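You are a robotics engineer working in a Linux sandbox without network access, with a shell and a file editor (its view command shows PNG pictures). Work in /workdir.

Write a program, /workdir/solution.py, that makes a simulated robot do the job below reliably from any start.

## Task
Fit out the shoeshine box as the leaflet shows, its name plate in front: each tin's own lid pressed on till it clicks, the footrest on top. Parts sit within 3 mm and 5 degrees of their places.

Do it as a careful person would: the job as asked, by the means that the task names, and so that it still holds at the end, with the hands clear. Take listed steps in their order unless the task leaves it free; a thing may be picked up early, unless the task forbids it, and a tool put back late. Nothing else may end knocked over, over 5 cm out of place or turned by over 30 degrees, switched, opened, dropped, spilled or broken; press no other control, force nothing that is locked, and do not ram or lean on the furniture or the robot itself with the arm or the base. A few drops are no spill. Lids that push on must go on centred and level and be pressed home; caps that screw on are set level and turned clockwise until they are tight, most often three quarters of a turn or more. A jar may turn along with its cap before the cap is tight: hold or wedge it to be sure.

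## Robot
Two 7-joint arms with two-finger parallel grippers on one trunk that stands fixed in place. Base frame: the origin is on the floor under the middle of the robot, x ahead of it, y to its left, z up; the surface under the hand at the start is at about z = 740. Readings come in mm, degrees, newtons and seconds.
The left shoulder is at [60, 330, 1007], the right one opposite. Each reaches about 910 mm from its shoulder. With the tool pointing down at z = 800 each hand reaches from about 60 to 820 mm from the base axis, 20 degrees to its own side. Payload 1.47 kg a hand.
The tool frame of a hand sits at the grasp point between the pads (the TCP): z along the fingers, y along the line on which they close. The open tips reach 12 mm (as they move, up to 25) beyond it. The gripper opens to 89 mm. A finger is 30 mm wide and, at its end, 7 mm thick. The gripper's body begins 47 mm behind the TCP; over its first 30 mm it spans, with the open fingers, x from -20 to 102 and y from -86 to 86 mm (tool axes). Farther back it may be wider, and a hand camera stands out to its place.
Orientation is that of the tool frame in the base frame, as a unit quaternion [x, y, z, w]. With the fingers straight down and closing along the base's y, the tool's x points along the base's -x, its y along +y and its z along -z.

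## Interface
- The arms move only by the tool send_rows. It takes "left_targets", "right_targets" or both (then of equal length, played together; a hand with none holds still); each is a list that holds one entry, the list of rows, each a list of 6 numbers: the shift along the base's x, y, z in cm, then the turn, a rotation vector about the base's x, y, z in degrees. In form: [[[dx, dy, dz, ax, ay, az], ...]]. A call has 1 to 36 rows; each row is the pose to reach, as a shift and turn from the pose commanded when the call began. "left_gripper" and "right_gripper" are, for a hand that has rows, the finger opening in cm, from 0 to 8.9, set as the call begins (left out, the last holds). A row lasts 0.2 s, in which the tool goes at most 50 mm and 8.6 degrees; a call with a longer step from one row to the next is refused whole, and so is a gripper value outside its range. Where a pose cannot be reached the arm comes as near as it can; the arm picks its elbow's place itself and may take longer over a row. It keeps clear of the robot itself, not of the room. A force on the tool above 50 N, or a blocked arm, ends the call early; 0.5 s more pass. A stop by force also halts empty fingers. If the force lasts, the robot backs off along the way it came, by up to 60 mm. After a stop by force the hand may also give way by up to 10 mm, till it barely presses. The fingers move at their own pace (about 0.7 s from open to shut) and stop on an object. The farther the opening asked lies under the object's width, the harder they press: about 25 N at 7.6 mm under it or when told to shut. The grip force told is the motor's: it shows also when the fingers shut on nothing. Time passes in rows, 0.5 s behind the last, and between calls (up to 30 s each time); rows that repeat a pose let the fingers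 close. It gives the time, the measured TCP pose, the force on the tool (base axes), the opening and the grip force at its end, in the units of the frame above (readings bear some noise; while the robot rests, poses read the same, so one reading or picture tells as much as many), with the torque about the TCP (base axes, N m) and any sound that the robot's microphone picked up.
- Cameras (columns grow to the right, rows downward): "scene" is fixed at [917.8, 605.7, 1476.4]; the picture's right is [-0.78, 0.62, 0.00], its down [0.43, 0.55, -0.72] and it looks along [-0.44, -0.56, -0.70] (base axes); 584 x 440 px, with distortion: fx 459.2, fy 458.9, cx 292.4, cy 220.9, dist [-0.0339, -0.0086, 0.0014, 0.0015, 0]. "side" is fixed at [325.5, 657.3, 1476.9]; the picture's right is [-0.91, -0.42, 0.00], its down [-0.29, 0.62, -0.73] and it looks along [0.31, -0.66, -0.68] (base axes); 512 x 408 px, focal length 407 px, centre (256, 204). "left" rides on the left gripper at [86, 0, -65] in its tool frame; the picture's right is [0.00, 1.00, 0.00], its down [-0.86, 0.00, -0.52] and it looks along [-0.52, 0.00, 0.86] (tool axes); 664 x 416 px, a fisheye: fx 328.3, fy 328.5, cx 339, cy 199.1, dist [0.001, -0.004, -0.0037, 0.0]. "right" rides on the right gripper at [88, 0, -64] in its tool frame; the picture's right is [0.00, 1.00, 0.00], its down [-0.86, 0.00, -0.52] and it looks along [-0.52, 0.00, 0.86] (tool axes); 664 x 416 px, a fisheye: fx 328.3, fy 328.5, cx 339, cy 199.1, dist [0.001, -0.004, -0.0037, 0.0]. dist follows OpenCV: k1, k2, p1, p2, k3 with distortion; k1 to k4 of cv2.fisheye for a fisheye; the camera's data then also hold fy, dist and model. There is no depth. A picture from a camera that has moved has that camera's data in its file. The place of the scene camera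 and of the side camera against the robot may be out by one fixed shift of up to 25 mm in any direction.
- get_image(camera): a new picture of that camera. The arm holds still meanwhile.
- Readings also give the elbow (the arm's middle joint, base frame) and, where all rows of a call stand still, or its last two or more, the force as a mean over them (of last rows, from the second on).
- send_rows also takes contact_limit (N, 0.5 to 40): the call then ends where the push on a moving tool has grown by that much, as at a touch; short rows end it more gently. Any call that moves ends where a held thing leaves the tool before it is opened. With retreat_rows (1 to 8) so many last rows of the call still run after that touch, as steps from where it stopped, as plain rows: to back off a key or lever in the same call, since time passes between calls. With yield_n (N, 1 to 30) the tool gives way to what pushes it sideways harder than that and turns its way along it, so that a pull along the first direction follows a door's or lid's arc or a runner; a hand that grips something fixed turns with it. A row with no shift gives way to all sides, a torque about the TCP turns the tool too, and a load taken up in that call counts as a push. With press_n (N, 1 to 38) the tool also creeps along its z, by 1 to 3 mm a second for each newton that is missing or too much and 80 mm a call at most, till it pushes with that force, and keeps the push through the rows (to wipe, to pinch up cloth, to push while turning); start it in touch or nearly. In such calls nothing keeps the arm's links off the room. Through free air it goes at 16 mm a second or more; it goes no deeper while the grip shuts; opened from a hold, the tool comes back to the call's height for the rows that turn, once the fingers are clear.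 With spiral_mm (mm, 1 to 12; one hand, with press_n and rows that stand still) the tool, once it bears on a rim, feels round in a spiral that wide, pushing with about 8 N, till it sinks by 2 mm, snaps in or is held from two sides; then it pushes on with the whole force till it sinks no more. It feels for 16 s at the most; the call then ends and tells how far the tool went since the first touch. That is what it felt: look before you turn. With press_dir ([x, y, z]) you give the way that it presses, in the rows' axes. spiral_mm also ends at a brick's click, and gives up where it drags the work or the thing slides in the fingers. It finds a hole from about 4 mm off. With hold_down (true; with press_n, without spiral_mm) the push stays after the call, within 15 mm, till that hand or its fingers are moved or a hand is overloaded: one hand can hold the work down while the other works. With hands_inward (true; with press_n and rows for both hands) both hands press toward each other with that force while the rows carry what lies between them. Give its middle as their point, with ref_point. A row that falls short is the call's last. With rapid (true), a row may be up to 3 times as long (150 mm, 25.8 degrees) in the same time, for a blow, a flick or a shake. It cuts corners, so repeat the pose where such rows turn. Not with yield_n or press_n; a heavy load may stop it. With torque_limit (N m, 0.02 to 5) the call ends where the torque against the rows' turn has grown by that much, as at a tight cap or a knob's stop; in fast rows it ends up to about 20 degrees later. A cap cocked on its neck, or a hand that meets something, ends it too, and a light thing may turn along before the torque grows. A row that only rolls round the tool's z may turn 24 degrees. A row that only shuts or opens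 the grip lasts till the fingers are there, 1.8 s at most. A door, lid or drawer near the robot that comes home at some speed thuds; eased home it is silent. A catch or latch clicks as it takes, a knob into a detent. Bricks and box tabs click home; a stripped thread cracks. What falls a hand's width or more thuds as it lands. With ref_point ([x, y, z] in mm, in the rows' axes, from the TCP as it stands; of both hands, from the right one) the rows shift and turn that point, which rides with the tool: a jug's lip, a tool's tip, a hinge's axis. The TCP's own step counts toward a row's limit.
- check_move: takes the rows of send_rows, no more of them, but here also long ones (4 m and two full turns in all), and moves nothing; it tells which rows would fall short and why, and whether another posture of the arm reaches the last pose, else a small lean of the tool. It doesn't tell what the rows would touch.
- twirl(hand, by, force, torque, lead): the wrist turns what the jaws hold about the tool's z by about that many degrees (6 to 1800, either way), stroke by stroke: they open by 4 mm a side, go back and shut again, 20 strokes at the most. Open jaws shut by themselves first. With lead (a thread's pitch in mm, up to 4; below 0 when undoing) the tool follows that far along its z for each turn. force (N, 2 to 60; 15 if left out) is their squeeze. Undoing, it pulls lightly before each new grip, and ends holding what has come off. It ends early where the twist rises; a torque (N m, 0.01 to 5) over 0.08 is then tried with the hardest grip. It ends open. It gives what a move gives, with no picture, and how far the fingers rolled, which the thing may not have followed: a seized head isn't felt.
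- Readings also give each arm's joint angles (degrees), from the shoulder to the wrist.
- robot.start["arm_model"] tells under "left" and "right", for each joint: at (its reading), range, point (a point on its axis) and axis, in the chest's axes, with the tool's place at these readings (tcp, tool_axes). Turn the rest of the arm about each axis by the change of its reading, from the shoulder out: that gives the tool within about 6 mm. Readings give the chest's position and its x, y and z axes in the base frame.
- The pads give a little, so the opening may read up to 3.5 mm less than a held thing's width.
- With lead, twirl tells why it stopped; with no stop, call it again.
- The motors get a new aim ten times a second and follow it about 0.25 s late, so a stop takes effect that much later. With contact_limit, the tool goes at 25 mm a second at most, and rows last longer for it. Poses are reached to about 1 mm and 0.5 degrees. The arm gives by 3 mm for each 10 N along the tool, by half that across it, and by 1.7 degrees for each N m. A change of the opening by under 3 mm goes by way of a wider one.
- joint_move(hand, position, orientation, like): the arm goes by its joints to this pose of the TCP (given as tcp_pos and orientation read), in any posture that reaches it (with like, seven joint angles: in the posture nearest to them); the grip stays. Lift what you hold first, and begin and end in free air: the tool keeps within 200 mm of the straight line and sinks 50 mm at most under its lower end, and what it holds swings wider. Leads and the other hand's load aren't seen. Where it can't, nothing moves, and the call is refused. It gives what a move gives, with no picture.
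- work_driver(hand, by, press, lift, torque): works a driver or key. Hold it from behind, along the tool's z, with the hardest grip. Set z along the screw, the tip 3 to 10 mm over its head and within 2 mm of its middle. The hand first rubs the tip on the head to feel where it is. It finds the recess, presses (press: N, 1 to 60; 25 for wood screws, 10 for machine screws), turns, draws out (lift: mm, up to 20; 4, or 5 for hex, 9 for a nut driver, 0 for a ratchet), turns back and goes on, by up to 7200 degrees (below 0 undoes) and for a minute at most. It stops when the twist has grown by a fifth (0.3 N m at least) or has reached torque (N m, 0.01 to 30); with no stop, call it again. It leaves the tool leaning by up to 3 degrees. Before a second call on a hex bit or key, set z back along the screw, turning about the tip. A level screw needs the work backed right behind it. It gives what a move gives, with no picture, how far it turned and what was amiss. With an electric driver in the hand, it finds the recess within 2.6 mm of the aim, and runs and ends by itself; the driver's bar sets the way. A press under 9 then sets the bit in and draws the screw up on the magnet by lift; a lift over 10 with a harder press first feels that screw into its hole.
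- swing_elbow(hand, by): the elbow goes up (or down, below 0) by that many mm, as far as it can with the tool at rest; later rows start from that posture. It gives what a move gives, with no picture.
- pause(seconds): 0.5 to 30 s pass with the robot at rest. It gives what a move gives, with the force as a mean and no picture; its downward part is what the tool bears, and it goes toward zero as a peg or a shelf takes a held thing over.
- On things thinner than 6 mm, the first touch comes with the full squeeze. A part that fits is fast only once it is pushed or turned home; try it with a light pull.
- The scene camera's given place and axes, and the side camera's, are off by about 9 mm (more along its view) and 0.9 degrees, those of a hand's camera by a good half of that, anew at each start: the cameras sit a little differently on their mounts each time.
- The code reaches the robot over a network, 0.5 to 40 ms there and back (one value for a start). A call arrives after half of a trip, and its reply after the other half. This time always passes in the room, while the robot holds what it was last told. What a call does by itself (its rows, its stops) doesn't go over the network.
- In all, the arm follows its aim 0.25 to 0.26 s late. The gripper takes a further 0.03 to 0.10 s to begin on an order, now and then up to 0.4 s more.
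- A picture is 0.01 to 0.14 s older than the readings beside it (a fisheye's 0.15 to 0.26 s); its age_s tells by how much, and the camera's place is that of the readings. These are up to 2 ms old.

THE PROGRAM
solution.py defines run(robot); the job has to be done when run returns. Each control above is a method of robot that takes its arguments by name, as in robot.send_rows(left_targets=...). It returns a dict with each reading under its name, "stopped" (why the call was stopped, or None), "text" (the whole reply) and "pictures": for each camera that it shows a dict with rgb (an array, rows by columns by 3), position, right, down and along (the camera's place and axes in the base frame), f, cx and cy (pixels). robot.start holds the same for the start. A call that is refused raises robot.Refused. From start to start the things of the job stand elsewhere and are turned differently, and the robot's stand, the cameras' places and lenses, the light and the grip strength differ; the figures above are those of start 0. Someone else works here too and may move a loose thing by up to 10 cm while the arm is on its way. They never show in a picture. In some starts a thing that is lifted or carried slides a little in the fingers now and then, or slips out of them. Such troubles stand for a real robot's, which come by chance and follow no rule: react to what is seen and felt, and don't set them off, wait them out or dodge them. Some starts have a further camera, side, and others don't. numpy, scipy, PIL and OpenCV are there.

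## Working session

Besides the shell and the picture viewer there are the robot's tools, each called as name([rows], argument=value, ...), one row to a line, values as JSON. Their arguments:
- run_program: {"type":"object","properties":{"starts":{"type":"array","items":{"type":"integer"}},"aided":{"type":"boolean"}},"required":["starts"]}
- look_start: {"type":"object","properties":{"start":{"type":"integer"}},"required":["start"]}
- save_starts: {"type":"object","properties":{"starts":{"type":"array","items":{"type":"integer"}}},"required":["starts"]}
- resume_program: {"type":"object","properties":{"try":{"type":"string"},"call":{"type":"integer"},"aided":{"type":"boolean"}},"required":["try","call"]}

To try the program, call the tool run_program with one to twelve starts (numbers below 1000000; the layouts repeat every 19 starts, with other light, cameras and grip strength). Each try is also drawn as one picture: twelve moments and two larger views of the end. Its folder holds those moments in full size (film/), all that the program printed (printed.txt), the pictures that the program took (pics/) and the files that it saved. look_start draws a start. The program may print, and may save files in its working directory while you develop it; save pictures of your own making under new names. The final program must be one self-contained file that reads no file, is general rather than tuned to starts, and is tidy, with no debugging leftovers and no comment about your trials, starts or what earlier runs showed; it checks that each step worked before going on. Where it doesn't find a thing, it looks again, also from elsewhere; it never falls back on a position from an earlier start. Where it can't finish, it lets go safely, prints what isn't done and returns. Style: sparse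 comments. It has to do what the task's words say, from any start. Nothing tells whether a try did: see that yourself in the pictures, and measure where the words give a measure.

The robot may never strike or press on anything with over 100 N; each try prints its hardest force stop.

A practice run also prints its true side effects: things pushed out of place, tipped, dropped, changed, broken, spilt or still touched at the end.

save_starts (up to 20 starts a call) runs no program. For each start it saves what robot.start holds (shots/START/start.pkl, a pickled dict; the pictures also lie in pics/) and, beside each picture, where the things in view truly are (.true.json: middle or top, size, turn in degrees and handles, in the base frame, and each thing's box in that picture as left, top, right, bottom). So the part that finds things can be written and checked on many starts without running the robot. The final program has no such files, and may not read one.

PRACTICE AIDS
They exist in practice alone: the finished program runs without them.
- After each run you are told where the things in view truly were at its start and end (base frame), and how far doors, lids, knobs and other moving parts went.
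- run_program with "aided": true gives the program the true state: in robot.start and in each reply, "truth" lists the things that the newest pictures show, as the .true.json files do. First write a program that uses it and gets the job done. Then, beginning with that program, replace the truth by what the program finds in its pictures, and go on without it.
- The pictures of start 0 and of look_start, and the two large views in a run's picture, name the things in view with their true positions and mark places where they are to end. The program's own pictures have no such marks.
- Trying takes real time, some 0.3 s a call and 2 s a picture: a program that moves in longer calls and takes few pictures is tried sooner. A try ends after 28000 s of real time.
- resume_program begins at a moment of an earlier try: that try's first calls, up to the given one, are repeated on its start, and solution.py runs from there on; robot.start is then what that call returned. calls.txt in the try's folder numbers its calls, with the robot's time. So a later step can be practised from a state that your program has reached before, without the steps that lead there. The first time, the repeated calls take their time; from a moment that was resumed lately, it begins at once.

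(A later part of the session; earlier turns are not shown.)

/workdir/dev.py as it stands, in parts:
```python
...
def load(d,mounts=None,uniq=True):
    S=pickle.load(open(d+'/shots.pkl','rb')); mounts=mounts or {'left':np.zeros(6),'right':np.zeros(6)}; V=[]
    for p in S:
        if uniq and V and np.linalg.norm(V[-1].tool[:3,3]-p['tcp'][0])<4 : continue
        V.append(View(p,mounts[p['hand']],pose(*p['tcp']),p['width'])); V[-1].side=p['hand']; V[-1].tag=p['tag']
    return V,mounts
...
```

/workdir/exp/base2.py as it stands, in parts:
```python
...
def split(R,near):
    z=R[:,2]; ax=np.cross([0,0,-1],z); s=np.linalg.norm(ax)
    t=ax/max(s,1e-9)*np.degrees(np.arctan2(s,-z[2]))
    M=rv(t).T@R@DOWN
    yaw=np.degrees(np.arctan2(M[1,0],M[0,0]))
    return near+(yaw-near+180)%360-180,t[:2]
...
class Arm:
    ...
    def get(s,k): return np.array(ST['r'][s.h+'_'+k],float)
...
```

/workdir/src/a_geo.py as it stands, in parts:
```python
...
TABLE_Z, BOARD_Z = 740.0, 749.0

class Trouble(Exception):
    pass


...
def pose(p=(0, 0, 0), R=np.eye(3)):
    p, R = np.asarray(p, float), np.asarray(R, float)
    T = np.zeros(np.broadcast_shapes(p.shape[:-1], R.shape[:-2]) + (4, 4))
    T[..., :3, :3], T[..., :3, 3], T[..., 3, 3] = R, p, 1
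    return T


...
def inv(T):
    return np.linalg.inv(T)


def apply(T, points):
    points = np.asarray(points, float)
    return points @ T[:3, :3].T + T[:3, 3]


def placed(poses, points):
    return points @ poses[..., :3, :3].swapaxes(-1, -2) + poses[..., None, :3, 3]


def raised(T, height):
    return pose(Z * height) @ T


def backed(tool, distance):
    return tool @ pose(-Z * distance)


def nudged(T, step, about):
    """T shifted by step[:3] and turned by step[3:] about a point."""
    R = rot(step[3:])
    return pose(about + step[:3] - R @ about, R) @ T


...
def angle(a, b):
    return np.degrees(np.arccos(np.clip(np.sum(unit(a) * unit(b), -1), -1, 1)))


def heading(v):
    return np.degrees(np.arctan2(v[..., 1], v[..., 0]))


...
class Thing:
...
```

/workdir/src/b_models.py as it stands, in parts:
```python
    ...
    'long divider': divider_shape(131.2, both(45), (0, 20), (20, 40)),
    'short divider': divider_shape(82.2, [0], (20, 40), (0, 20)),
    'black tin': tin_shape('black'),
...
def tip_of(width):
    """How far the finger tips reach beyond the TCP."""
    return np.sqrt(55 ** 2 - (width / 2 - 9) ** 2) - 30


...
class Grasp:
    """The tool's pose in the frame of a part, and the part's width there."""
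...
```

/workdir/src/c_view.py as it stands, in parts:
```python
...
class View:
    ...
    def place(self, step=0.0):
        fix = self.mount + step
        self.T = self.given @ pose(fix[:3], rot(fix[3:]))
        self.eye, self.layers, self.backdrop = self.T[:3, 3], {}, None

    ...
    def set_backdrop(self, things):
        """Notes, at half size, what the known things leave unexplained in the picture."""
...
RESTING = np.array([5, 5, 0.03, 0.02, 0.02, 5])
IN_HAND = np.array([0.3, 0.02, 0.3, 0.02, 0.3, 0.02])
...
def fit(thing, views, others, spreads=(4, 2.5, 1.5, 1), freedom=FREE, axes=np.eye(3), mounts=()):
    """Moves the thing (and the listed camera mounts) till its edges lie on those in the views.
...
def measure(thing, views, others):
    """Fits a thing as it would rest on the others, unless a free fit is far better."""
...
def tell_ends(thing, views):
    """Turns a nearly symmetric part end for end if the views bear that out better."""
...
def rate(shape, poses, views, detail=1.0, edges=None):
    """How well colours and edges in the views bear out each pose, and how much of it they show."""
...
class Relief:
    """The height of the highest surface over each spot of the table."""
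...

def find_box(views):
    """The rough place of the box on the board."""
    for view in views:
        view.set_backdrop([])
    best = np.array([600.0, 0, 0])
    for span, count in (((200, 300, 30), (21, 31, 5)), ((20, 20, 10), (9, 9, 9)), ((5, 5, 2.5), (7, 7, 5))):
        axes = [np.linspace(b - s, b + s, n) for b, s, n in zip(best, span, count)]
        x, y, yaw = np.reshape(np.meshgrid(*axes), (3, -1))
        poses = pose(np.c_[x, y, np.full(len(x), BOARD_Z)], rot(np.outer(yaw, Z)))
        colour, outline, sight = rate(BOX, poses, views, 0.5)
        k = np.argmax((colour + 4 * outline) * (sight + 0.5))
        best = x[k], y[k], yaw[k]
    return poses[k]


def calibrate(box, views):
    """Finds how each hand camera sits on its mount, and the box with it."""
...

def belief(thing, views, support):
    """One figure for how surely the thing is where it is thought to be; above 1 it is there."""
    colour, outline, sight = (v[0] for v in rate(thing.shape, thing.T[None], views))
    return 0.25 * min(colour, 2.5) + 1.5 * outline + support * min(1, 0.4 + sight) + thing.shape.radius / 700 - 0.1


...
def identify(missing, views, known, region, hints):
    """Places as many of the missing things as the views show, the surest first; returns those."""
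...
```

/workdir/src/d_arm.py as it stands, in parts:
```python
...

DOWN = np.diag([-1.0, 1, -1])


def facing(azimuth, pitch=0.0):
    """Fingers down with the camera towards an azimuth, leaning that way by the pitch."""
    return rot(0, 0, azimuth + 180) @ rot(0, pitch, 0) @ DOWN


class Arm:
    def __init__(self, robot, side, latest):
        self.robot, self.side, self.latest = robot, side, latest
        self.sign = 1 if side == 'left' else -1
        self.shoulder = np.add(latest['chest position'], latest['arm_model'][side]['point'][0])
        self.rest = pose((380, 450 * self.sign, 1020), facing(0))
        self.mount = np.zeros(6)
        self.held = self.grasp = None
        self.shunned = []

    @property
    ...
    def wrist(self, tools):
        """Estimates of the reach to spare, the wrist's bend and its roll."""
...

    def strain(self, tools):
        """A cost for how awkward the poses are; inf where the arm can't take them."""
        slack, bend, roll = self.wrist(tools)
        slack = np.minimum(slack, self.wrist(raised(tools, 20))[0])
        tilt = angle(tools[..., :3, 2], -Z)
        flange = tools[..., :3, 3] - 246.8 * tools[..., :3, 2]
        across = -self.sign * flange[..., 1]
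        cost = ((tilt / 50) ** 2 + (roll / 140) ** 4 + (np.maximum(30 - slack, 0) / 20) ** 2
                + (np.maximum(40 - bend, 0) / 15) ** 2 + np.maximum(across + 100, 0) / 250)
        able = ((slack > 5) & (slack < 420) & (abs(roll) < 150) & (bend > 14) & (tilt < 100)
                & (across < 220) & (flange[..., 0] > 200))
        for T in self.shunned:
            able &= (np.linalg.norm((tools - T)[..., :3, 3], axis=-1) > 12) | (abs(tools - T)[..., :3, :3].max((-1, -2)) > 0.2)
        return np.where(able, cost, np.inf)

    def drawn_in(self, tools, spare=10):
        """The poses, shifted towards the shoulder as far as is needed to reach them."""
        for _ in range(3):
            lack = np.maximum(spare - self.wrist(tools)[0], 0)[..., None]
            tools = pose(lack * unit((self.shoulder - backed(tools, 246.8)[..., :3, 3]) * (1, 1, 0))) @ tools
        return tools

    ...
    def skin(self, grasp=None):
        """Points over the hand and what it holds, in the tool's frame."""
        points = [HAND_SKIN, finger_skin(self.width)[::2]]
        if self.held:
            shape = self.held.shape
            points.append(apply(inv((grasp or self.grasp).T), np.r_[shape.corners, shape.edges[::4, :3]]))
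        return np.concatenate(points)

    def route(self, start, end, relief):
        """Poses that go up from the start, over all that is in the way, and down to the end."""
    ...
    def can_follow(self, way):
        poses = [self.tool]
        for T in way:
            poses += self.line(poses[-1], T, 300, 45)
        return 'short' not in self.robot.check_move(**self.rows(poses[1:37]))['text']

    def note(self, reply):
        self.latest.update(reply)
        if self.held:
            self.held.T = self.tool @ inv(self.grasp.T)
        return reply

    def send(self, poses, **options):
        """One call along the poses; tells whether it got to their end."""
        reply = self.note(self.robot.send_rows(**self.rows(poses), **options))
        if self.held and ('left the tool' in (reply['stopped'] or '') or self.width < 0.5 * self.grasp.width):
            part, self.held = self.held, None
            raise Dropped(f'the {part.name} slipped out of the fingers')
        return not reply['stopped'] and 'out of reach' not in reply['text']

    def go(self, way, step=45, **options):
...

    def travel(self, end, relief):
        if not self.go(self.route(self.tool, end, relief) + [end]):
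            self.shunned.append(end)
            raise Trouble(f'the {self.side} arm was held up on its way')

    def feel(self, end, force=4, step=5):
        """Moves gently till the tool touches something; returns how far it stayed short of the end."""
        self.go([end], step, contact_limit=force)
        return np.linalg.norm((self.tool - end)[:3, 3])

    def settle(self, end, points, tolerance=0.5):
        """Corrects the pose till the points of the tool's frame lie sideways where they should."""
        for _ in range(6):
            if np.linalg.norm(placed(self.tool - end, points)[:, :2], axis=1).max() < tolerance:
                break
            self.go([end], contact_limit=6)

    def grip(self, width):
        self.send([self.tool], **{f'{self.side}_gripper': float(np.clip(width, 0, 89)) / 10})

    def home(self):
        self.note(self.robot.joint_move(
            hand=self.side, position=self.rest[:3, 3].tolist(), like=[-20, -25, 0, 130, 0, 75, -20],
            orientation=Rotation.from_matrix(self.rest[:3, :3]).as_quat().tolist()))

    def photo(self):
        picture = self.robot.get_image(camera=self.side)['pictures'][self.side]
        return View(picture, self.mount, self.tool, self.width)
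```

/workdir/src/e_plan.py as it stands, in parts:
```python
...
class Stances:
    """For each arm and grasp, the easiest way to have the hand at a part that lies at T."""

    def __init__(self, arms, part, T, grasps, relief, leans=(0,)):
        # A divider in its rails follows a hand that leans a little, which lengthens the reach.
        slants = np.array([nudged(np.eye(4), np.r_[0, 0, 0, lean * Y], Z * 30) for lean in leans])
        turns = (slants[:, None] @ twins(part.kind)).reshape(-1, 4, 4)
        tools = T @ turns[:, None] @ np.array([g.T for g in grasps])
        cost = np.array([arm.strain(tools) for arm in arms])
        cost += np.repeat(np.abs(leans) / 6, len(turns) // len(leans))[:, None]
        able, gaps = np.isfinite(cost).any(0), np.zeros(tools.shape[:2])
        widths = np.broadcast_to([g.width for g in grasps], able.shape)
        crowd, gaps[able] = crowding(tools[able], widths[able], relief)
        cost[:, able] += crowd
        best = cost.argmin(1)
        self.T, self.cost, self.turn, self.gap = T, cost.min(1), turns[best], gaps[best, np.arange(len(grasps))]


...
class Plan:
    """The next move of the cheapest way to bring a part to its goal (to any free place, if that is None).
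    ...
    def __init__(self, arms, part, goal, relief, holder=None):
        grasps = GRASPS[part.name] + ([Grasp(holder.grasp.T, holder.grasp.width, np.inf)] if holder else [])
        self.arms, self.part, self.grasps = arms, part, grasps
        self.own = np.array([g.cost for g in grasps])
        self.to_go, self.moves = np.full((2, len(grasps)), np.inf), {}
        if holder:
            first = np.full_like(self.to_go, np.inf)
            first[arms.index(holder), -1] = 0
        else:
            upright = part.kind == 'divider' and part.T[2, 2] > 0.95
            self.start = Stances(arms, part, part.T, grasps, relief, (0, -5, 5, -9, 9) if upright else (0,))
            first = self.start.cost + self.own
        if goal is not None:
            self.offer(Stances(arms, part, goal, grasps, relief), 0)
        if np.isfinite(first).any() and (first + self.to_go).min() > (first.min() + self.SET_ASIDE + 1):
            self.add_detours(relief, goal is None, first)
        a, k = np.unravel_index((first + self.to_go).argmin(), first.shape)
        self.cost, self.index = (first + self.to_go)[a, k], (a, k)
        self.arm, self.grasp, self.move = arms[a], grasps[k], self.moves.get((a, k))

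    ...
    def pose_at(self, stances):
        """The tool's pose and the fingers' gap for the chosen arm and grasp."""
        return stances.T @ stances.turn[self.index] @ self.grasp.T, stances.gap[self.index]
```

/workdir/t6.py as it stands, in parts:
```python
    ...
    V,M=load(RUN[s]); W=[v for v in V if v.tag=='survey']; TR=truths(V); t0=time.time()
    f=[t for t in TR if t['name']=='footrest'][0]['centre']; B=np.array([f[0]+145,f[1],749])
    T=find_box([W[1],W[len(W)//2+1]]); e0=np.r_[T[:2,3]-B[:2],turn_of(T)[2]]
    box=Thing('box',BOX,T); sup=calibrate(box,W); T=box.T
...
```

View /workdir/v/a.png

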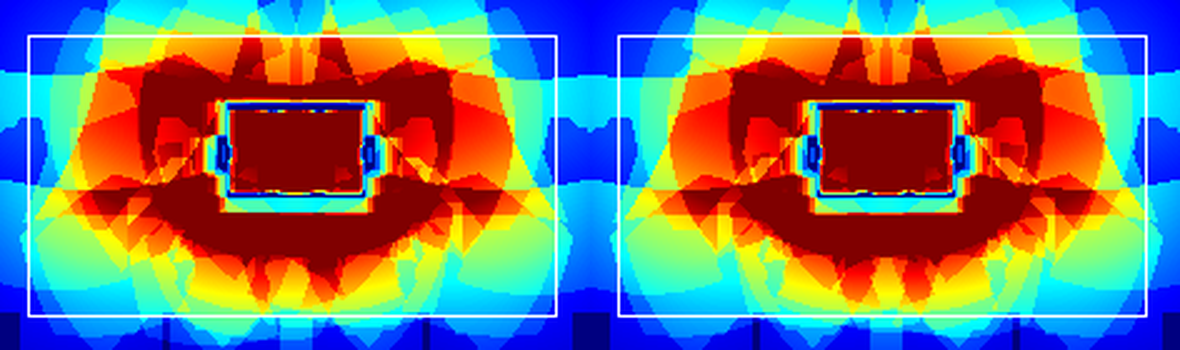

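```bash
cd /workdir && python3 - <<'E'
s=open('/workdir/src/c_view.py').read()
s=s.replace('''def find_box(views):
    """The rough place of the box on the board."""
    for view in views:
        view.set_backdrop([])
''','''def find_box(views, known):
    """The rough place of the box on the board."""
    for view in views:
        view.set_backdrop(known)
''')
s=s.replace('''def belief(''','''def fit_in_hand(part, tool, views):
    """Finds how a held part has slid or swung between the pads."""
    for view in views:
        view.set_backdrop([])
    chance, slack, step = np.random.default_rng(3), np.array([2, 0, 3, 0, 6, 0]), np.zeros(6)
    axes, pads = tool[:3, :3], apply(tool, Z * 12)
    for size in (1.5, 0.6, 0.2):
        trials = step + np.r_[np.zeros((1, 6)), chance.normal(size=(300, 6))] * size * slack
        poses = np.array([nudged(part.T, np.r_[axes @ t[:3], axes @ t[3:]], pads) for t in trials])
        score = rate(part.shape, poses, views)[1] - 0.015 * np.linalg.norm(trials / (slack + 1e-9), axis=1)
        step = trials[score.argmax()]
    part.T = poses[score.argmax()]
    return fit(part, views, [], (2, 1.5, 1), IN_HAND, axes)


def belief(''')
open('/workdir/src/c_view.py','w').write(s)
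s=open('/workdir/src/d_arm.py').read()
s=s.replace("def strain(self, tools):","def strain(self, tools, rise=0):").replace("raised(tools, 20)","raised(tools, rise)")
s=s.replace('''        self.shunned = []
''','''        self.shunned, self.clicked = [], False
''')
s=s.replace('''        self.latest.update(reply)
''','''        self.latest.update(reply)
        self.clicked |= 'snap' in reply['text'] or 'click' in reply['text']
''')
s=s.replace('''    def travel(self, end, relief):
        if not self.go(self.route(self.tool, end, relief) + [end]):''','''    def travel(self, end, relief, **options):
        if not self.go(self.route(self.tool, end, relief) + [end], **options):''')
s=s.replace('''    def grip(self, width):
        self.send([self.tool], **{f'{self.side}_gripper': float(np.clip(width, 0, 89)) / 10})
''','''    def opening(self, width):
        return {f'{self.side}_gripper': float(np.clip(width, 0, 89)) / 10}

    def grip(self, width):
        self.send([self.tool], **self.opening(width))

    def let_go(self, gap, back=45):
        self.held = None
        self.grip(self.width + 2 * gap)
        self.go([self.drawn_in(backed(self.tool, back), 3)], 12)
''')
s=s.replace("DOWN = np.diag([-1.0, 1, -1])\n","DOWN = np.diag([-1.0, 1, -1])\nCAMERA, CLEAR_SIGHT = np.array([86, 0, -65]), np.array([-0.36, 0, 0.93])\n")
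open('/workdir/src/d_arm.py','w').write(s)
s=open('/workdir/src/e_plan.py').read()
s=s.replace("grasps, relief, leans=(0,)):","grasps, relief, rise=20, leans=(0,)):").replace("[arm.strain(tools) for arm in arms]","[arm.strain(tools, rise) for arm in arms]")
s=s.replace("relief, (0, -5, 5, -9, 9) if upright","relief, 20, (0, -5, 5, -9, 9) if upright").replace("Stances(arms, part, goal, grasps, relief), 0)","Stances(arms, part, goal, grasps, relief, 50), 0)")
open('/workdir/src/e_plan.py','w').write(s)
E
cat > src/f_job.py <<'E'

# ---------------------------------------------------------------- the job

# Views for the left hand, mirrored for the right: spot from the box's middle, distance, azimuth, pitch.
SURVEY = [(-10, 60, 340, 0, 10), (90, 90, 300, 0, 25), (20, 50, 290, 60, 0), (20, 130, 310, -70, 0),
          (-225, 110, 300, 0, 0), (-215, 410, 300, 0, 0), (10, 310, 300, 70, 0), (30, 470, 300, 0, 0),
          (170, 390, 300, 0, 25)]
SECOND_SURVEY = [(-140, 0, 280, -60, 0), (0, 20, 280, 30, 15), (130, 200, 280, -40, 25), (-60, 240, 280, -40, 0),
                 (-290, 250, 280, 50, 0), (-130, 500, 280, -50, 0), (120, 500, 280, 30, 25)]


def offset(part, goal):
    """How far a part's foot and top are from their places, and by how much it is turned."""
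    kind, height = part.kind, part.shape.corners[:, 2].max()
    shift = np.linalg.norm(placed(part.T - goal, np.outer((0, height / 2), Z)), axis=1).max()
    turn = angle(part.T[:3, 2], goal[:3, 2])
    if kind not in ROUND:
        turn = max(turn, 90 - abs(90 - angle(part.T[:3, 0], goal[:3, 0])))
    return shift, turn


class Job:
    def __init__(self, robot):
        latest = dict(robot.start)
        self.arms = [Arm(robot, side, latest) for side in ('left', 'right')]
        self.bench = Thing('bench', BENCH, pose((640, 0, BOARD_Z)))
        self.box = Thing('box', BOX)
        self.seats = {Thing(name, SHAPES[name]): seat for step in STEPS for name, seat in step}
        self.fitted, self.clicked, self.last_seen = set(), set(), {}

    def things(self, *but):
        """All that is known to stand on the table."""
        but += tuple(arm.held for arm in self.arms)
        return [t for t in (self.bench, self.box, *self.seats) if t.T is not None and t not in but]

    def relief(self, *but):
        return Relief(self.things(*but))

    def tin_of(self, lid):
        return next(t for t in self.seats if t.name == lid.name.replace('lid', 'tin'))

    def goal(self, part):
        if part.kind == 'lid':
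            return pose(self.tin_of(part).T[:3, 3] + Z * LID_SEAT, self.box.T[:3, :3])
        return self.box.T @ self.seats[part]

    def other(self, arm):
        return self.arms[arm is self.arms[0]]

    def park(self, arm):
        if np.linalg.norm((arm.tool - arm.rest)[:3, 3]) > 15:
            arm.travel(arm.rest, self.relief())
            arm.home()

    def use(self, arm):
        self.park(self.other(arm))
        return arm

    def nearest_arm(self, point):
        return self.use(min(self.arms, key=lambda arm: np.linalg.norm(point - arm.shoulder)
                            + 0.15 * np.linalg.norm(point - arm.tool[:3, 3])))

    # ------------------------------------------------------------ looking

    def look(self, arm, point, distance, azimuth, pitch=0):
        R, relief = facing(azimuth, pitch), self.relief()
        tool = arm.drawn_in(pose(point - R @ (CAMERA + distance * CLEAR_SIGHT), R), 15)
        tool[0, 3] = max(tool[0, 3], 290)
        arm.travel(arm.drawn_in(raised(tool, relief.lift(tool, arm.skin(), 16, 25)), 12), relief)
        return arm.photo()

    def look_round(self, arm, point, distance):
        """Two views of a point from different sides."""
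        azimuth = heading(point - arm.shoulder)
        first = -65 * np.sign(arm.wrist(arm.tool)[2] or 1)
        return [self.look(arm, point, distance, azimuth + side) for side in (first, -first)]

    def survey(self, spots):
        views = []
        for arm in self.arms:
            self.use(arm)
            for dx, dy, distance, azimuth, pitch in spots:
                point = self.bench.T[:3, 3] + (dx, dy * arm.sign, 0)
                views.append(self.look(arm, point, distance, azimuth * arm.sign, pitch))
        return views

    def on_table(self, points):
        dx, dy, _ = (points - self.bench.T[:3, 3]).T
        return (abs(dy) < 585) & (dx > -440) & (dx < 330)

    def seek(self, views):
        missing = [t for t in self.seats if t.T is None]
        rails = [self.bench.T @ pose((x, y, 0)) for x, y in ((135, 0), (115, 335), (115, -335))]
        found = identify(missing, views, self.things(), self.on_table, lambda name: rails * ('divider' in name))
        return len(found) == len(missing)

    def take_stock(self):
        """Finds the box and all parts, and calibrates the hand cameras on the way."""
        for arm in self.arms:
            arm.home()
        views = self.survey([(-20, 90, 390, 0, 10), (-20, 40, 370, -50, 10)])
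        for spots in (SURVEY, SECOND_SURVEY):
            for arm in self.arms:
                arm.mount[:] = 0
            for view in views:
                view.place()
            self.box.T = find_box(views, [self.bench])
            self.bench.T = pose(self.box.T[:3, 3])
            views += self.survey(spots)
            if calibrate(self.box, views) > 0.45:
                break
        else:
            raise Trouble('the box is not found')
        self.bench.T = pose(self.box.T[:3, 3])
        if not self.seek(views):
            self.seek(views + self.survey(SECOND_SURVEY))
        for name in ('short divider', 'post'):
            pair = [t for t in self.seats if t.name == name]
            if all(t.T is not None for t in pair) and pair[0].centre[1] > pair[1].centre[1]:
                pair[0].T, pair[1].T = pair[1].T, pair[0].T

    def lose(self, part):
        self.last_seen[part], part.T = part.centre, None
        self.fitted.discard(part)

    def find_again(self, part):
        views = []
        if part in self.last_seen:
            point = np.r_[self.last_seen[part][:2], BOARD_Z]
            arm = self.nearest_arm(point)
            views = self.look_round(arm, point, 290) + [self.look(arm, point + X * 60, 290, 0, 20)]
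            self.seek(views)
        for spots in (SURVEY, SECOND_SURVEY):
            if part.T is None:
                views += self.survey(spots)
                self.seek(views)
        if part.T is None:
            raise Hopeless(f'the {part.name} is nowhere to be seen')

    def check_box(self, arm, views):
        """Follows the box, which is loose, and with it all that is in it."""
        inside = [t for t in self.things(self.bench, self.box)
                  if (abs(apply(inv(self.box.T), t.centre))[:2] < (85, 155)).all()]

        def shift(T):
            for thing in inside:
                thing.T = T @ inv(self.box.T) @ thing.T
            self.box.T = T

        def refit():
            trial = Thing('box', BOX, self.box.T)
            others = self.things(self.box) + [a.held for a in self.arms if a.held]
            return fit(trial, views, others, (3, 2, 1.5, 1), RESTING), trial.T

        support, T = refit()
        if support < 0.3:
            views = self.look_round(arm, self.box.T[:3, 3], 350)
            shift(find_box(views, self.things(self.box, *inside)))
            refit_again = refit()
            support, T = refit_again
            if support < 0.3:
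                raise Hopeless('the box is not found')
        shift(T)

    def confirm(self, part, views):
        """Measures a part in fresh views; tells whether it is where it was thought to be."""
        others, start = self.things(part), part.T
        for view in views:
            view.set_backdrop(others)
        if belief(part, views, measure(part, views, others)) > 1:
            tell_ends(part, views)
            return True
        part.T = start
        return False

    def check_seat(self, part, views):
        """Measures a part that should be in its place; tells whether it sits there well."""
        goal = self.goal(part)
        others = self.things(part, *([self.tin_of(part)] if part.kind == 'lid' else []))
        level, free = (Thing(part.name, part.shape, goal) for _ in range(2))
        support = fit(level, views, others, (4, 3, 2, 1.5, 1), RESTING)
        free_support = fit(free, views, others, (4, 3, 2, 1.5, 1))
        if support < max(0.3, 0.75 * free_support):
            return False
        part.T = level.T
        if part.kind == 'lid':
            return part in self.clicked
        shift, turn = offset(part, goal)
        return shift < 2 and turn < 3

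    def check_hold(self, arm, views):
        part = arm.held
        trial = Thing(part.name, part.shape, part.T)
        if part.kind not in ('divider', 'footrest') or len(views) > 1:
            support = fit_in_hand(trial, arm.tool, views)
            shift, turn = offset(trial, part.T)
            if support > 0.3 and (shift > 1.5 or turn > 2):
                part.T, arm.grasp = trial.T, Grasp(inv(trial.T) @ arm.tool, arm.grasp.width)

    # ------------------------------------------------------------ handling

    def plan_pick(self, part, goal):
        """A plan whose first moves the robot agrees it can make, or None."""
        relief = self.relief(part)
        for _ in range(10):
            plan = Plan(self.arms, part, goal, relief)
            if plan.cost == np.inf:
                break
            arm, tool = self.use(plan.arm), plan.pose_at(plan.start)[0]
            way = [arm.drawn_in(backed(tool, 45), 4), tool, raised(tool, 15)]
            then = plan.next_pose()
            if not arm.can_follow(way):
                arm.shunned.append(tool)
            elif not arm.can_follow(way + [arm.drawn_in(raised(then, 50), 4), then]):
                arm.shunned.append(then)
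            else:
                return plan
        return None

    def make_room(self, part, goal):
        """Sets aside a neighbour that keeps the fingers from a part."""
        loose = [t for t in self.things(part, self.bench, self.box) if t not in self.fitted]
        loose.sort(key=lambda t: KDTree(apply(t.T, t.shape.edges[:, :3])).query(apply(part.T, part.shape.corners))[0].min())
        for count in (1, 2):
            for group in itertools.combinations(loose[:3], count):
                if Plan(self.arms, part, goal, self.relief(part, *group)).cost < np.inf:
                    return self.bring(group[0], aside=True)
        raise Hopeless(f'there is no way to take hold of the {part.name}')

    def close_on(self, arm, part, tool, grasp):
        """Goes in from before the tool's pose and grips the part."""
        if arm.feel(tool, 5, 8) > 2.5:
            arm.shunned.append(tool)
            arm.go([arm.drawn_in(backed(tool, 45), 4)], 12)
            raise Trouble(f'the fingers met something beside the {part.name}')
        opening = arm.width
        arm.grip(0)
        if not -4 < arm.width - grasp.width < 3:
            arm.grip(opening)
            arm.go([arm.drawn_in(backed(tool, 45), 4)], 12)
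            raise Trouble(f'the fingers missed the {part.name}')
        miss = (inv(tool) @ arm.tool)[:3, 3] * (1, 0, 1)
        arm.held, arm.grasp = part, Grasp(grasp.T @ pose(miss), grasp.width)
        part.T = arm.tool @ inv(arm.grasp.T)

    def pick(self, part, aside):
        arm = self.nearest_arm(part.centre)
        views = self.look_round(arm, part.centre, 150 + 0.8 * part.shape.radius)
        near_seat = not aside and offset(part, self.goal(part))[0] < 12
        if near_seat:
            self.check_box(arm, views)
            if self.check_seat(part, views):
                return self.fitted.add(part)
            if part.kind == 'lid' and self.press_lid(arm, part):
                return None
        if not self.confirm(part, views):
            return self.lose(part)
        goal = None if aside else self.goal(part)
        plan = self.plan_pick(part, goal)
        if not plan:
            return self.make_room(part, goal)
        arm, (tool, gap) = plan.arm, plan.pose_at(plan.start)
        arm.travel(arm.drawn_in(backed(tool, 45), 4), self.relief(), **arm.opening(plan.grasp.width + 2 * gap))
        view, before = arm.photo(), part.T
        if fit(Thing(part.name, part.shape, before), [view], self.things(part), (2, 1.5, 1), RESTING / 20) < 0.2:
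            return self.lose(part)
        self.close_on(arm, part, tool, plan.grasp)
        rise = self.relief().lift(part.T, part.shape.edges[:, :3], 3, 4)
        arm.feel(arm.drawn_in(raised(arm.tool, np.clip(rise, 10, 50)), 2), 15, 8)
        return None

    def carry(self, arm, aside):
        """Takes the held part one move further; tells whether it was put down."""
        part = arm.held
        self.check_hold(arm, [arm.photo()])
        goal = None if aside else self.goal(part)
        for _ in range(10):
            plan = Plan(self.arms, part, goal, self.relief(), arm)
            if plan.cost == np.inf and goal is not None:
                goal = None
                continue
            if plan.cost == np.inf:
                break
            then = plan.next_pose()
            if not arm.can_follow([arm.drawn_in(raised(then, 50), 4), then]):
                arm.shunned.append(then)
            elif isinstance(plan.move, Meeting):
                self.hand_over(arm, plan.move)
                return False
            else:
                self.put(arm, plan, plan.move.T is goal)
                return True
        raise Hopeless(f'there is no way to put the {part.name} down')

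    def put(self, arm, plan, final):
        part, turn = arm.held, plan.move.turn[plan.index]
        entry = ENTRY.get(part.kind, 0) if final else 0

        def target():
            return (self.goal(part) if final else plan.move.T) @ turn @ arm.grasp.T

        for _ in range(3):
            tool, relief = target(), self.relief()
            arm.travel(arm.drawn_in(raised(tool, relief.lift(tool, arm.skin(), 8, 12)), 4), relief)
            view = arm.photo()
            self.check_hold(arm, [view])
            if final:
                self.check_box(arm, [view])
            if np.linalg.norm((target() - tool)[:3, 3]) < 3 and np.linalg.norm(arm.tool[:2, 3] - tool[:2, 3]) < 20:
                break
        tool = target()
        foot = np.zeros((1, 3)) if part.kind in ROUND else part.shape.corners[part.shape.corners[:, 2] == 0]
        if arm.feel(raised(tool, entry + 5), 4, 8) < 2:
            arm.settle(raised(tool, entry + 5), apply(inv(arm.grasp.T), foot))
        if final and part.kind == 'lid':
            self.push_on(arm, tool)
        elif not self.lower(arm, tool, entry):
            arm.feel(arm.drawn_in(raised(tool, entry + 25), 4), 15, 8)
            helper = self.other(arm)
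            self.check_hold(arm, [arm.photo(), self.side_view(helper, part)])
            self.park(helper)
            raise Trouble(f'the {part.name} does not go into its place')
        part.T = raised(part.T, tool[2, 3] - arm.tool[2, 3])
        arm.let_go(min(plan.move.gap[plan.index], 4))

    def side_view(self, helper, part):
        """The other hand's view of a held part, from well beside it."""
        return self.look(helper, part.centre + Y * helper.sign * 210, 250, -90 * helper.sign, 20)

    def lower(self, arm, tool, entry):
        """Lowers the held part till it is seated, rubbing it about where it catches."""
        part = arm.held
        for attempt in range(6 if entry else 1):
            arm.feel(raised(tool, -4))
            rest = arm.tool[2, 3] - tool[2, 3]
            if rest < 8 or not entry:
                return rest < 12
            reach, centre = 0.8 + 0.5 * attempt, part.T[:3, 3]
            t = np.arange(18)[:, None] * 0.8
            steps = reach * np.c_[np.cos(t), np.sin(t), 0 * t, 0 * t, 0 * t, 40 * np.sin(2.3 * t) / part.shape.radius]
            start = raised(tool, rest)
            arm.send([nudged(start, step, centre) for step in steps] + [start], press_n=4, press_dir=[0, 0, -1])
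        return False

    def push_on(self, arm, tool):
        arm.clicked = False
        for force in (6, 12, 16):
            arm.feel(raised(tool, -10), force, 3)
            if arm.clicked:
                self.clicked.add(arm.held)
                return

    def press_lid(self, arm, lid):
        """Presses a lid that lies on its tin with the shut fingers; tells whether it went home."""
        goal = self.goal(lid)
        tool = pose(goal[:3, 3] + Z * (10 + tip_of(0)), facing(heading(goal[:3, 3] - arm.shoulder)))
        arm.travel(raised(tool, 30), self.relief(), **arm.opening(0))
        arm.clicked = False
        for force in (12, 22):
            if not arm.clicked:
                arm.feel(raised(tool, -10), force, 3)
        if arm.clicked:
            self.clicked.add(lid)
        arm.go([raised(tool, 40)], 12)
        return arm.clicked

    def hand_over(self, giver, meeting):
        part, taker, relief = giver.held, self.other(giver), self.relief()
        grasp = meeting.turn @ meeting.grasp.T
        lift = max(relief.lift(meeting.T @ giver.grasp.T, giver.skin(), 16, 25),
                   relief.lift(meeting.T @ grasp, HAND_SKIN, 16, 25))
        giver.travel(raised(meeting.T, lift) @ giver.grasp.T, relief)
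        taker.travel(backed(part.T @ grasp, 90), relief, **taker.opening(meeting.grasp.width + 14))
        self.check_hold(giver, [giver.photo(), taker.photo()])
        tool = part.T @ grasp
        taker.go([backed(tool, 40)], 15)
        try:
            self.close_on(taker, part, tool, meeting.grasp)
        except Trouble:
            taker.go([backed(tool, 120)], 20)
            self.park(taker)
            raise
        giver.let_go(7, 110)
        self.park(giver)

    # ------------------------------------------------------------ the steps

    def bring(self, part, aside=False):
        """Works on one part till it sits in its place, or lies aside."""
        for _ in range(24):
            holder = next((arm for arm in self.arms if arm.held), None)
            try:
                if holder:
                    if self.carry(holder, aside) and aside:
                        return
                elif part.T is None:
                    self.find_again(part)
                else:
                    self.pick(part, aside)
            except Dropped as trouble:
                print(trouble)
                self.lose(part)
            except Trouble as trouble:
                print(trouble)
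            if part in self.fitted:
                return
        raise Hopeless(f'the {part.name} will not go into its place')

    def do(self):
        self.take_stock()
        for part in self.seats:
            self.bring(part)
            print(f'{part.name} is in place')

    def finish(self):
        for arm in self.arms:
            if arm.held:
                arm.feel(raised(arm.tool, TABLE_Z - arm.tool[2, 3]))
                arm.let_go(6)
            self.park(arm)


def run(robot):
    job = Job(robot)
    for stage in (job.do, job.finish):
        try:
            stage()
        except (Trouble, Hopeless, robot.Refused) as trouble:
            print(f'Stopped: {trouble}')
    undone = [part.name for part in job.seats if part not in job.fitted]
    print(f"Not done: {', '.join(undone)}" if undone else 'The box is fitted out.')
E
python3 - <<'E'
s=open('/workdir/src/a_geo.py').read()
s=s.replace('''class Trouble(Exception):
    pass
''','''class Hopeless(Exception):
    """The job cannot go on."""


class Trouble(Exception):
    """A move went wrong, and can be tried again."""
''')
open('/workdir/src/a_geo.py','w').write(s)
s=open('/workdir/src/e_plan.py').read()
s+='''
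    def next_pose(self):
        """Where the hand goes with the part."""
        return self.move.T @ self.grasp.T if isinstance(self.move, Meeting) else self.pose_at(self.move)[0]
'''
open('/workdir/src/e_plan.py','w').write(s)
E
cat > t12.py <<'E'
from dev import *
st=pickle.load(open('shots/0/start.pkl','rb'))
class R: start=st
for s in map(int,sys.argv[1:]):
    job=Job(R); F=pickle.load(open(f'found{s}.pkl','rb')); job.bench.T=F[0][1]; job.box.T=F[1][1]; F=F[2:]; t0=time.time()
    for p in job.seats:
        c=sorted([f for f in F if f[0]==p.name],key=lambda f:f[1][1,3])
        if c: p.T=c[0][1]; F=[f for f in F if f is not c[0]]
    out=[]
    for p in job.seats:
        if p.T is None: out.append('?'); p.T=job.goal(p); continue
        g=job.goal(p); plan=Plan(job.arms,p,g,job.relief(p))
        if plan.cost==np.inf: out.append(f'{p.name}:NONE at {p.centre.round()} start {plan.start.cost.min():.1f} end {plan.to_go.min():.1f}')
        else:
            a,ga=plan.pose_at(plan.start); b=plan.next_pose()
            kind='' if plan.move.T is g else type(plan.move).__name__
            out.append(f"{p.name.split()[0][:2]}{p.kind[0]}:{plan.arm.side[0]}{plan.cost:.1f}/{angle(a[:3,2],-Z):.0f}>{angle(b[:3,2],-Z):.0f}{kind}")
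        p.T=g
    print(s,job.box.T[:2,3].round(),' '.join(out),round(time.time()-t0),flush=True)
E
sed -i 's/T=find_box(\[W\[1\],W\[len(W)\/\/2+1\]\])/T=find_box([W[0],W[2],W[len(W)\/\/2],W[len(W)\/\/2+2]],[Thing("bench",BENCH,pose((640,0,749)))])/' t6.py
export OMP_NUM_THREADS=1; (python3 t6.py 19 20 21 22 23 24 25 26 27 28 > o1.txt 2>&1 &) ; timeout 570 python3 t6.py 29 30 31 32 33 > o2.txt 2>&1; cat o1.txt o2.txt
```

```text
19 box [-7.67 -3.    0.  ] [-0.21  0.42  0.09] 0.67 6
19 1.6 1.5 1.3 1.9 1.7 1.6 1.7 1.8 1.6 1.0 1.3 1.5 1.9 1.8 1.9 73
20 box [ 4.   27.   11.25] [ 3.88 15.62 10.83] 0.23 5
20  long divider [-287.7 -284.5  -21.1] tilt 83.5 0 1.5
20 short divider [  -4.7 -295.5   37.4] tilt 87.0 0 1.07
20   MISSING short divider
20     black tin [  -1.2 -686.5   -0.5] tilt 19.8 0 1.55
20       tan tin [ 4.9 -3.7  0.2] tilt 0.0 0 1.03
20   oxblood tin [  -0.8 -604.    -4.1] tilt 166.6 0 1.14
20     black lid [  2.5 684.8   0. ] tilt 0.0 0 1.25
20   MISSING oxblood lid
20   MISSING brush
20   MISSING dauber
20   MISSING bottle
20          post [ 2.5 -4.9  7.3] tilt 86.8 90 1.21
20          post [  0.1 -14.7  -9.3] tilt 69.3 70 1.03
20      footrest [ 0.9 -1.9 -0. ] tilt 180.0 0 1.09
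20 1.5 1.1 - 1.6 1.0 1.1 1.2 1.4 - - - - 1.2 1.0 1.1 87
21 box [-2.67  5.33  0.  ] [0.18 0.58 0.03] 0.66 7
21 short divider [0.6 0.5 5.4] tilt 4.8 0 1.34
21   oxblood lid [1.4 1.2 1.5] tilt 5.4 13 1.64
21 1.6 1.4 1.3 1.9 1.8 1.8 1.7 1.7 1.6 1.2 1.2 1.5 1.8 1.8 2.0 94
22 box [0.67 0.33 0.  ] [-0.5  -0.28  0.07] 0.66 6
22 1.6 1.6 1.3 1.8 1.9 1.9 1.7 1.7 1.7 1.0 1.3 1.5 1.9 1.7 2.0 121
29 box [-6.    2.    1.25] [0.47 0.61 0.1 ] 0.61 9
29     black tin [0.3 2.1 0.6] tilt 1.4 0 1.64
29 1.6 1.4 1.4 1.6 1.8 1.8 1.6 1.7 1.6 1.4 1.1 1.5 1.7 1.5 1.9 110
30 box [ 0.67  0.33 -2.5 ] [ 0.07 -0.26  0.06] 0.68 5
30          post [-0.4 -2.6 -1.5] tilt 90.0 94 1.7
30 1.7 1.4 1.4 1.7 1.9 1.8 1.7 1.7 1.7 1.1 1.3 1.5 1.8 1.7 2.0 87
31 box [-6.   -4.67 -1.25] [ 0.27  0.45 -0.01] 0.67 5
31 short divider [ 2.4  0.  -1.7] tilt 3.8 0 1.12
31     black tin [ 2.4 -0.8  0. ] tilt 0.0 0 1.42
31       tan tin [ 2.4 -0.1  0.1] tilt 0.0 0 1.3
31          post [ 2.  -0.4 -0.1] tilt 90.0 90 1.44
31      footrest [-0.2 13.  -0. ] tilt 0.0 0 1.75
31 1.5 1.4 1.1 1.4 1.3 1.6 1.7 1.8 1.7 1.1 1.0 1.2 1.8 1.4 1.7 66
32 box [0.67 0.33 0.  ] [ 0.43 -0.21  0.04] 0.68 8
32 1.6 1.5 1.4 1.7 1.9 1.8 1.7 1.8 1.7 1.3 1.4 1.5 1.9 1.9 2.0 118
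33 box [-9.33 -1.33  1.25] [-0.06  0.55  0.07] 0.68 6
33   MISSING brush
33 1.6 1.5 1.5 1.9 1.7 1.7 1.7 1.8 1.7 - 1.1 1.5 1.8 1.1 1.9 98
```

```bash
cd /workdir && export OMP_NUM_THREADS=1; timeout 560 python3 t12.py 19 21 22 29 30 31 32 33 2>&1 | tail -20; tail -n +24 o1.txt
```

```text
19 [616. -67.] lod:r0.8/24>24 shd:r0.1/0>0 shd:l0.6/1>0 blt:l1.5/0>0 tat:l1.9/0>0 oxt:r2.2/0>0 bll:r1.7/0>0 tal:r1.3/0>0 oxl:r1.2/0>0 brb:r0.6/0>0 dad:l0.3/0>0 bob:l1.2/30>30 pop:r2.6/45>45 pop:l2.4/30>60 fof:r2.9/0>0 5
21 [ 616. -166.] lod:r0.3/0>0 shd:r0.1/0>0 shd:l1.0/5>0 blt:l1.9/0>0 tat:r2.1/0>0 oxt:r1.8/0>0 bll:r1.3/0>0 tal:r1.2/0>0 oxl:r1.2/5>0 brb:r0.7/0>0 dad:l0.8/15>15 bob:l1.9/30>30 pop:r9.1/15>15Stances pop:l3.2/45>45 fof:r2.6/0>0 6
22 [615. -67.] lod:r0.8/12>12 shd:r0.1/0>0 shd:l0.6/0>0 blt:l1.5/1>0 tat:l1.9/0>0 oxt:r2.2/0>0 bll:r1.7/0>0 tal:r1.3/0>0 oxl:r1.2/0>0 brb:r0.6/0>0 dad:l0.3/15>15 bob:l1.1/15>15 pop:r2.6/41>45 pop:l2.6/43>45 fof:r2.8/0>0 5
29 [616. -16.] lod:r1.2/13>12 shd:r0.3/0>0 shd:l0.4/0>0 blt:l1.3/1>0 tat:l1.7/0>0 oxt:l2.0/0>0 bll:r1.9/0>0 tal:r1.5/0>0 oxl:r1.2/0>0 brb:r0.8/6>15 dad:l0.1/0>0 bob:l0.6/15>15 pop:r4.0/15>75 post:NONE at [427. -46. 751.] start inf end 0.0 fof:r3.2/0>0 5
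30 [666. -67.] lod:r2.9/26>24 shd:r1.1/5>0 shd:l1.6/5>0 blt:l1.6/12>0 tat:l1.9/0>0 oxt:r2.2/0>0 bll:r1.7/0>0 tal:r1.3/0>0 oxl:r1.2/0>0 brb:r0.6/0>0 dad:l0.3/15>15 bob:l11.3/17>75Stances post:NONE at [ 463. -475.  750.] start inf end 0.0 pop:l2.8/30>60 fof:r2.9/0>0 8
31 [616. -67.] lod:r0.8/24>24 shd:r0.1/0>0 shd:l0.6/4>0 blt:l1.5/0>0 tat:l1.9/0>0 oxt:r2.2/0>0 bll:r1.7/0>0 tal:r1.3/0>0 oxl:r1.2/0>0 brb:r0.6/0>0 dad:l0.3/15>15 bob:l0.7/15>15 pop:r3.0/30>60 pop:l2.2/30>60 fof:r2.9/0>0 4
32 [ 616. -167.] lod:r0.3/0>0 shd:r0.1/0>0 shd:l1.0/0>0 blt:l2.0/13>0 tat:r2.1/0>0 oxt:r1.8/0>0 bll:r1.3/0>0 tal:r1.2/0>0 oxl:r1.2/0>0 brb:r0.7/0>0 dad:l0.8/15>15 bob:r0.8/0>0 pop:r2.7/30>60 pop:l3.3/30>60 fof:r2.6/0>0 4
33 [ 616. -116.] lod:r0.5/12>12 shd:r0.1/0>0 shd:l1.0/12>12 blt:l1.7/0>0 tat:l2.1/0>0 oxt:r2.0/0>0 bll:r1.5/0>0 tal:r1.2/0>0 oxl:r1.2/0>0 ? dad:l0.6/15>15 bob:l1.4/30>30 pop:r2.8/45>45 pop:l0.5/0>0 fof:r4.5/30>30 4
22 1.6 1.6 1.3 1.8 1.9 1.9 1.7 1.7 1.7 1.0 1.3 1.5 1.9 1.7 2.0 121
23 box [-1.    2.    1.25] [-0.01  0.72  0.02] 0.69 8
23   MISSING dauber
23 1.6 1.5 1.4 1.9 1.9 1.8 1.8 1.8 1.8 1.1 - 1.4 1.9 1.5 2.0 122
```

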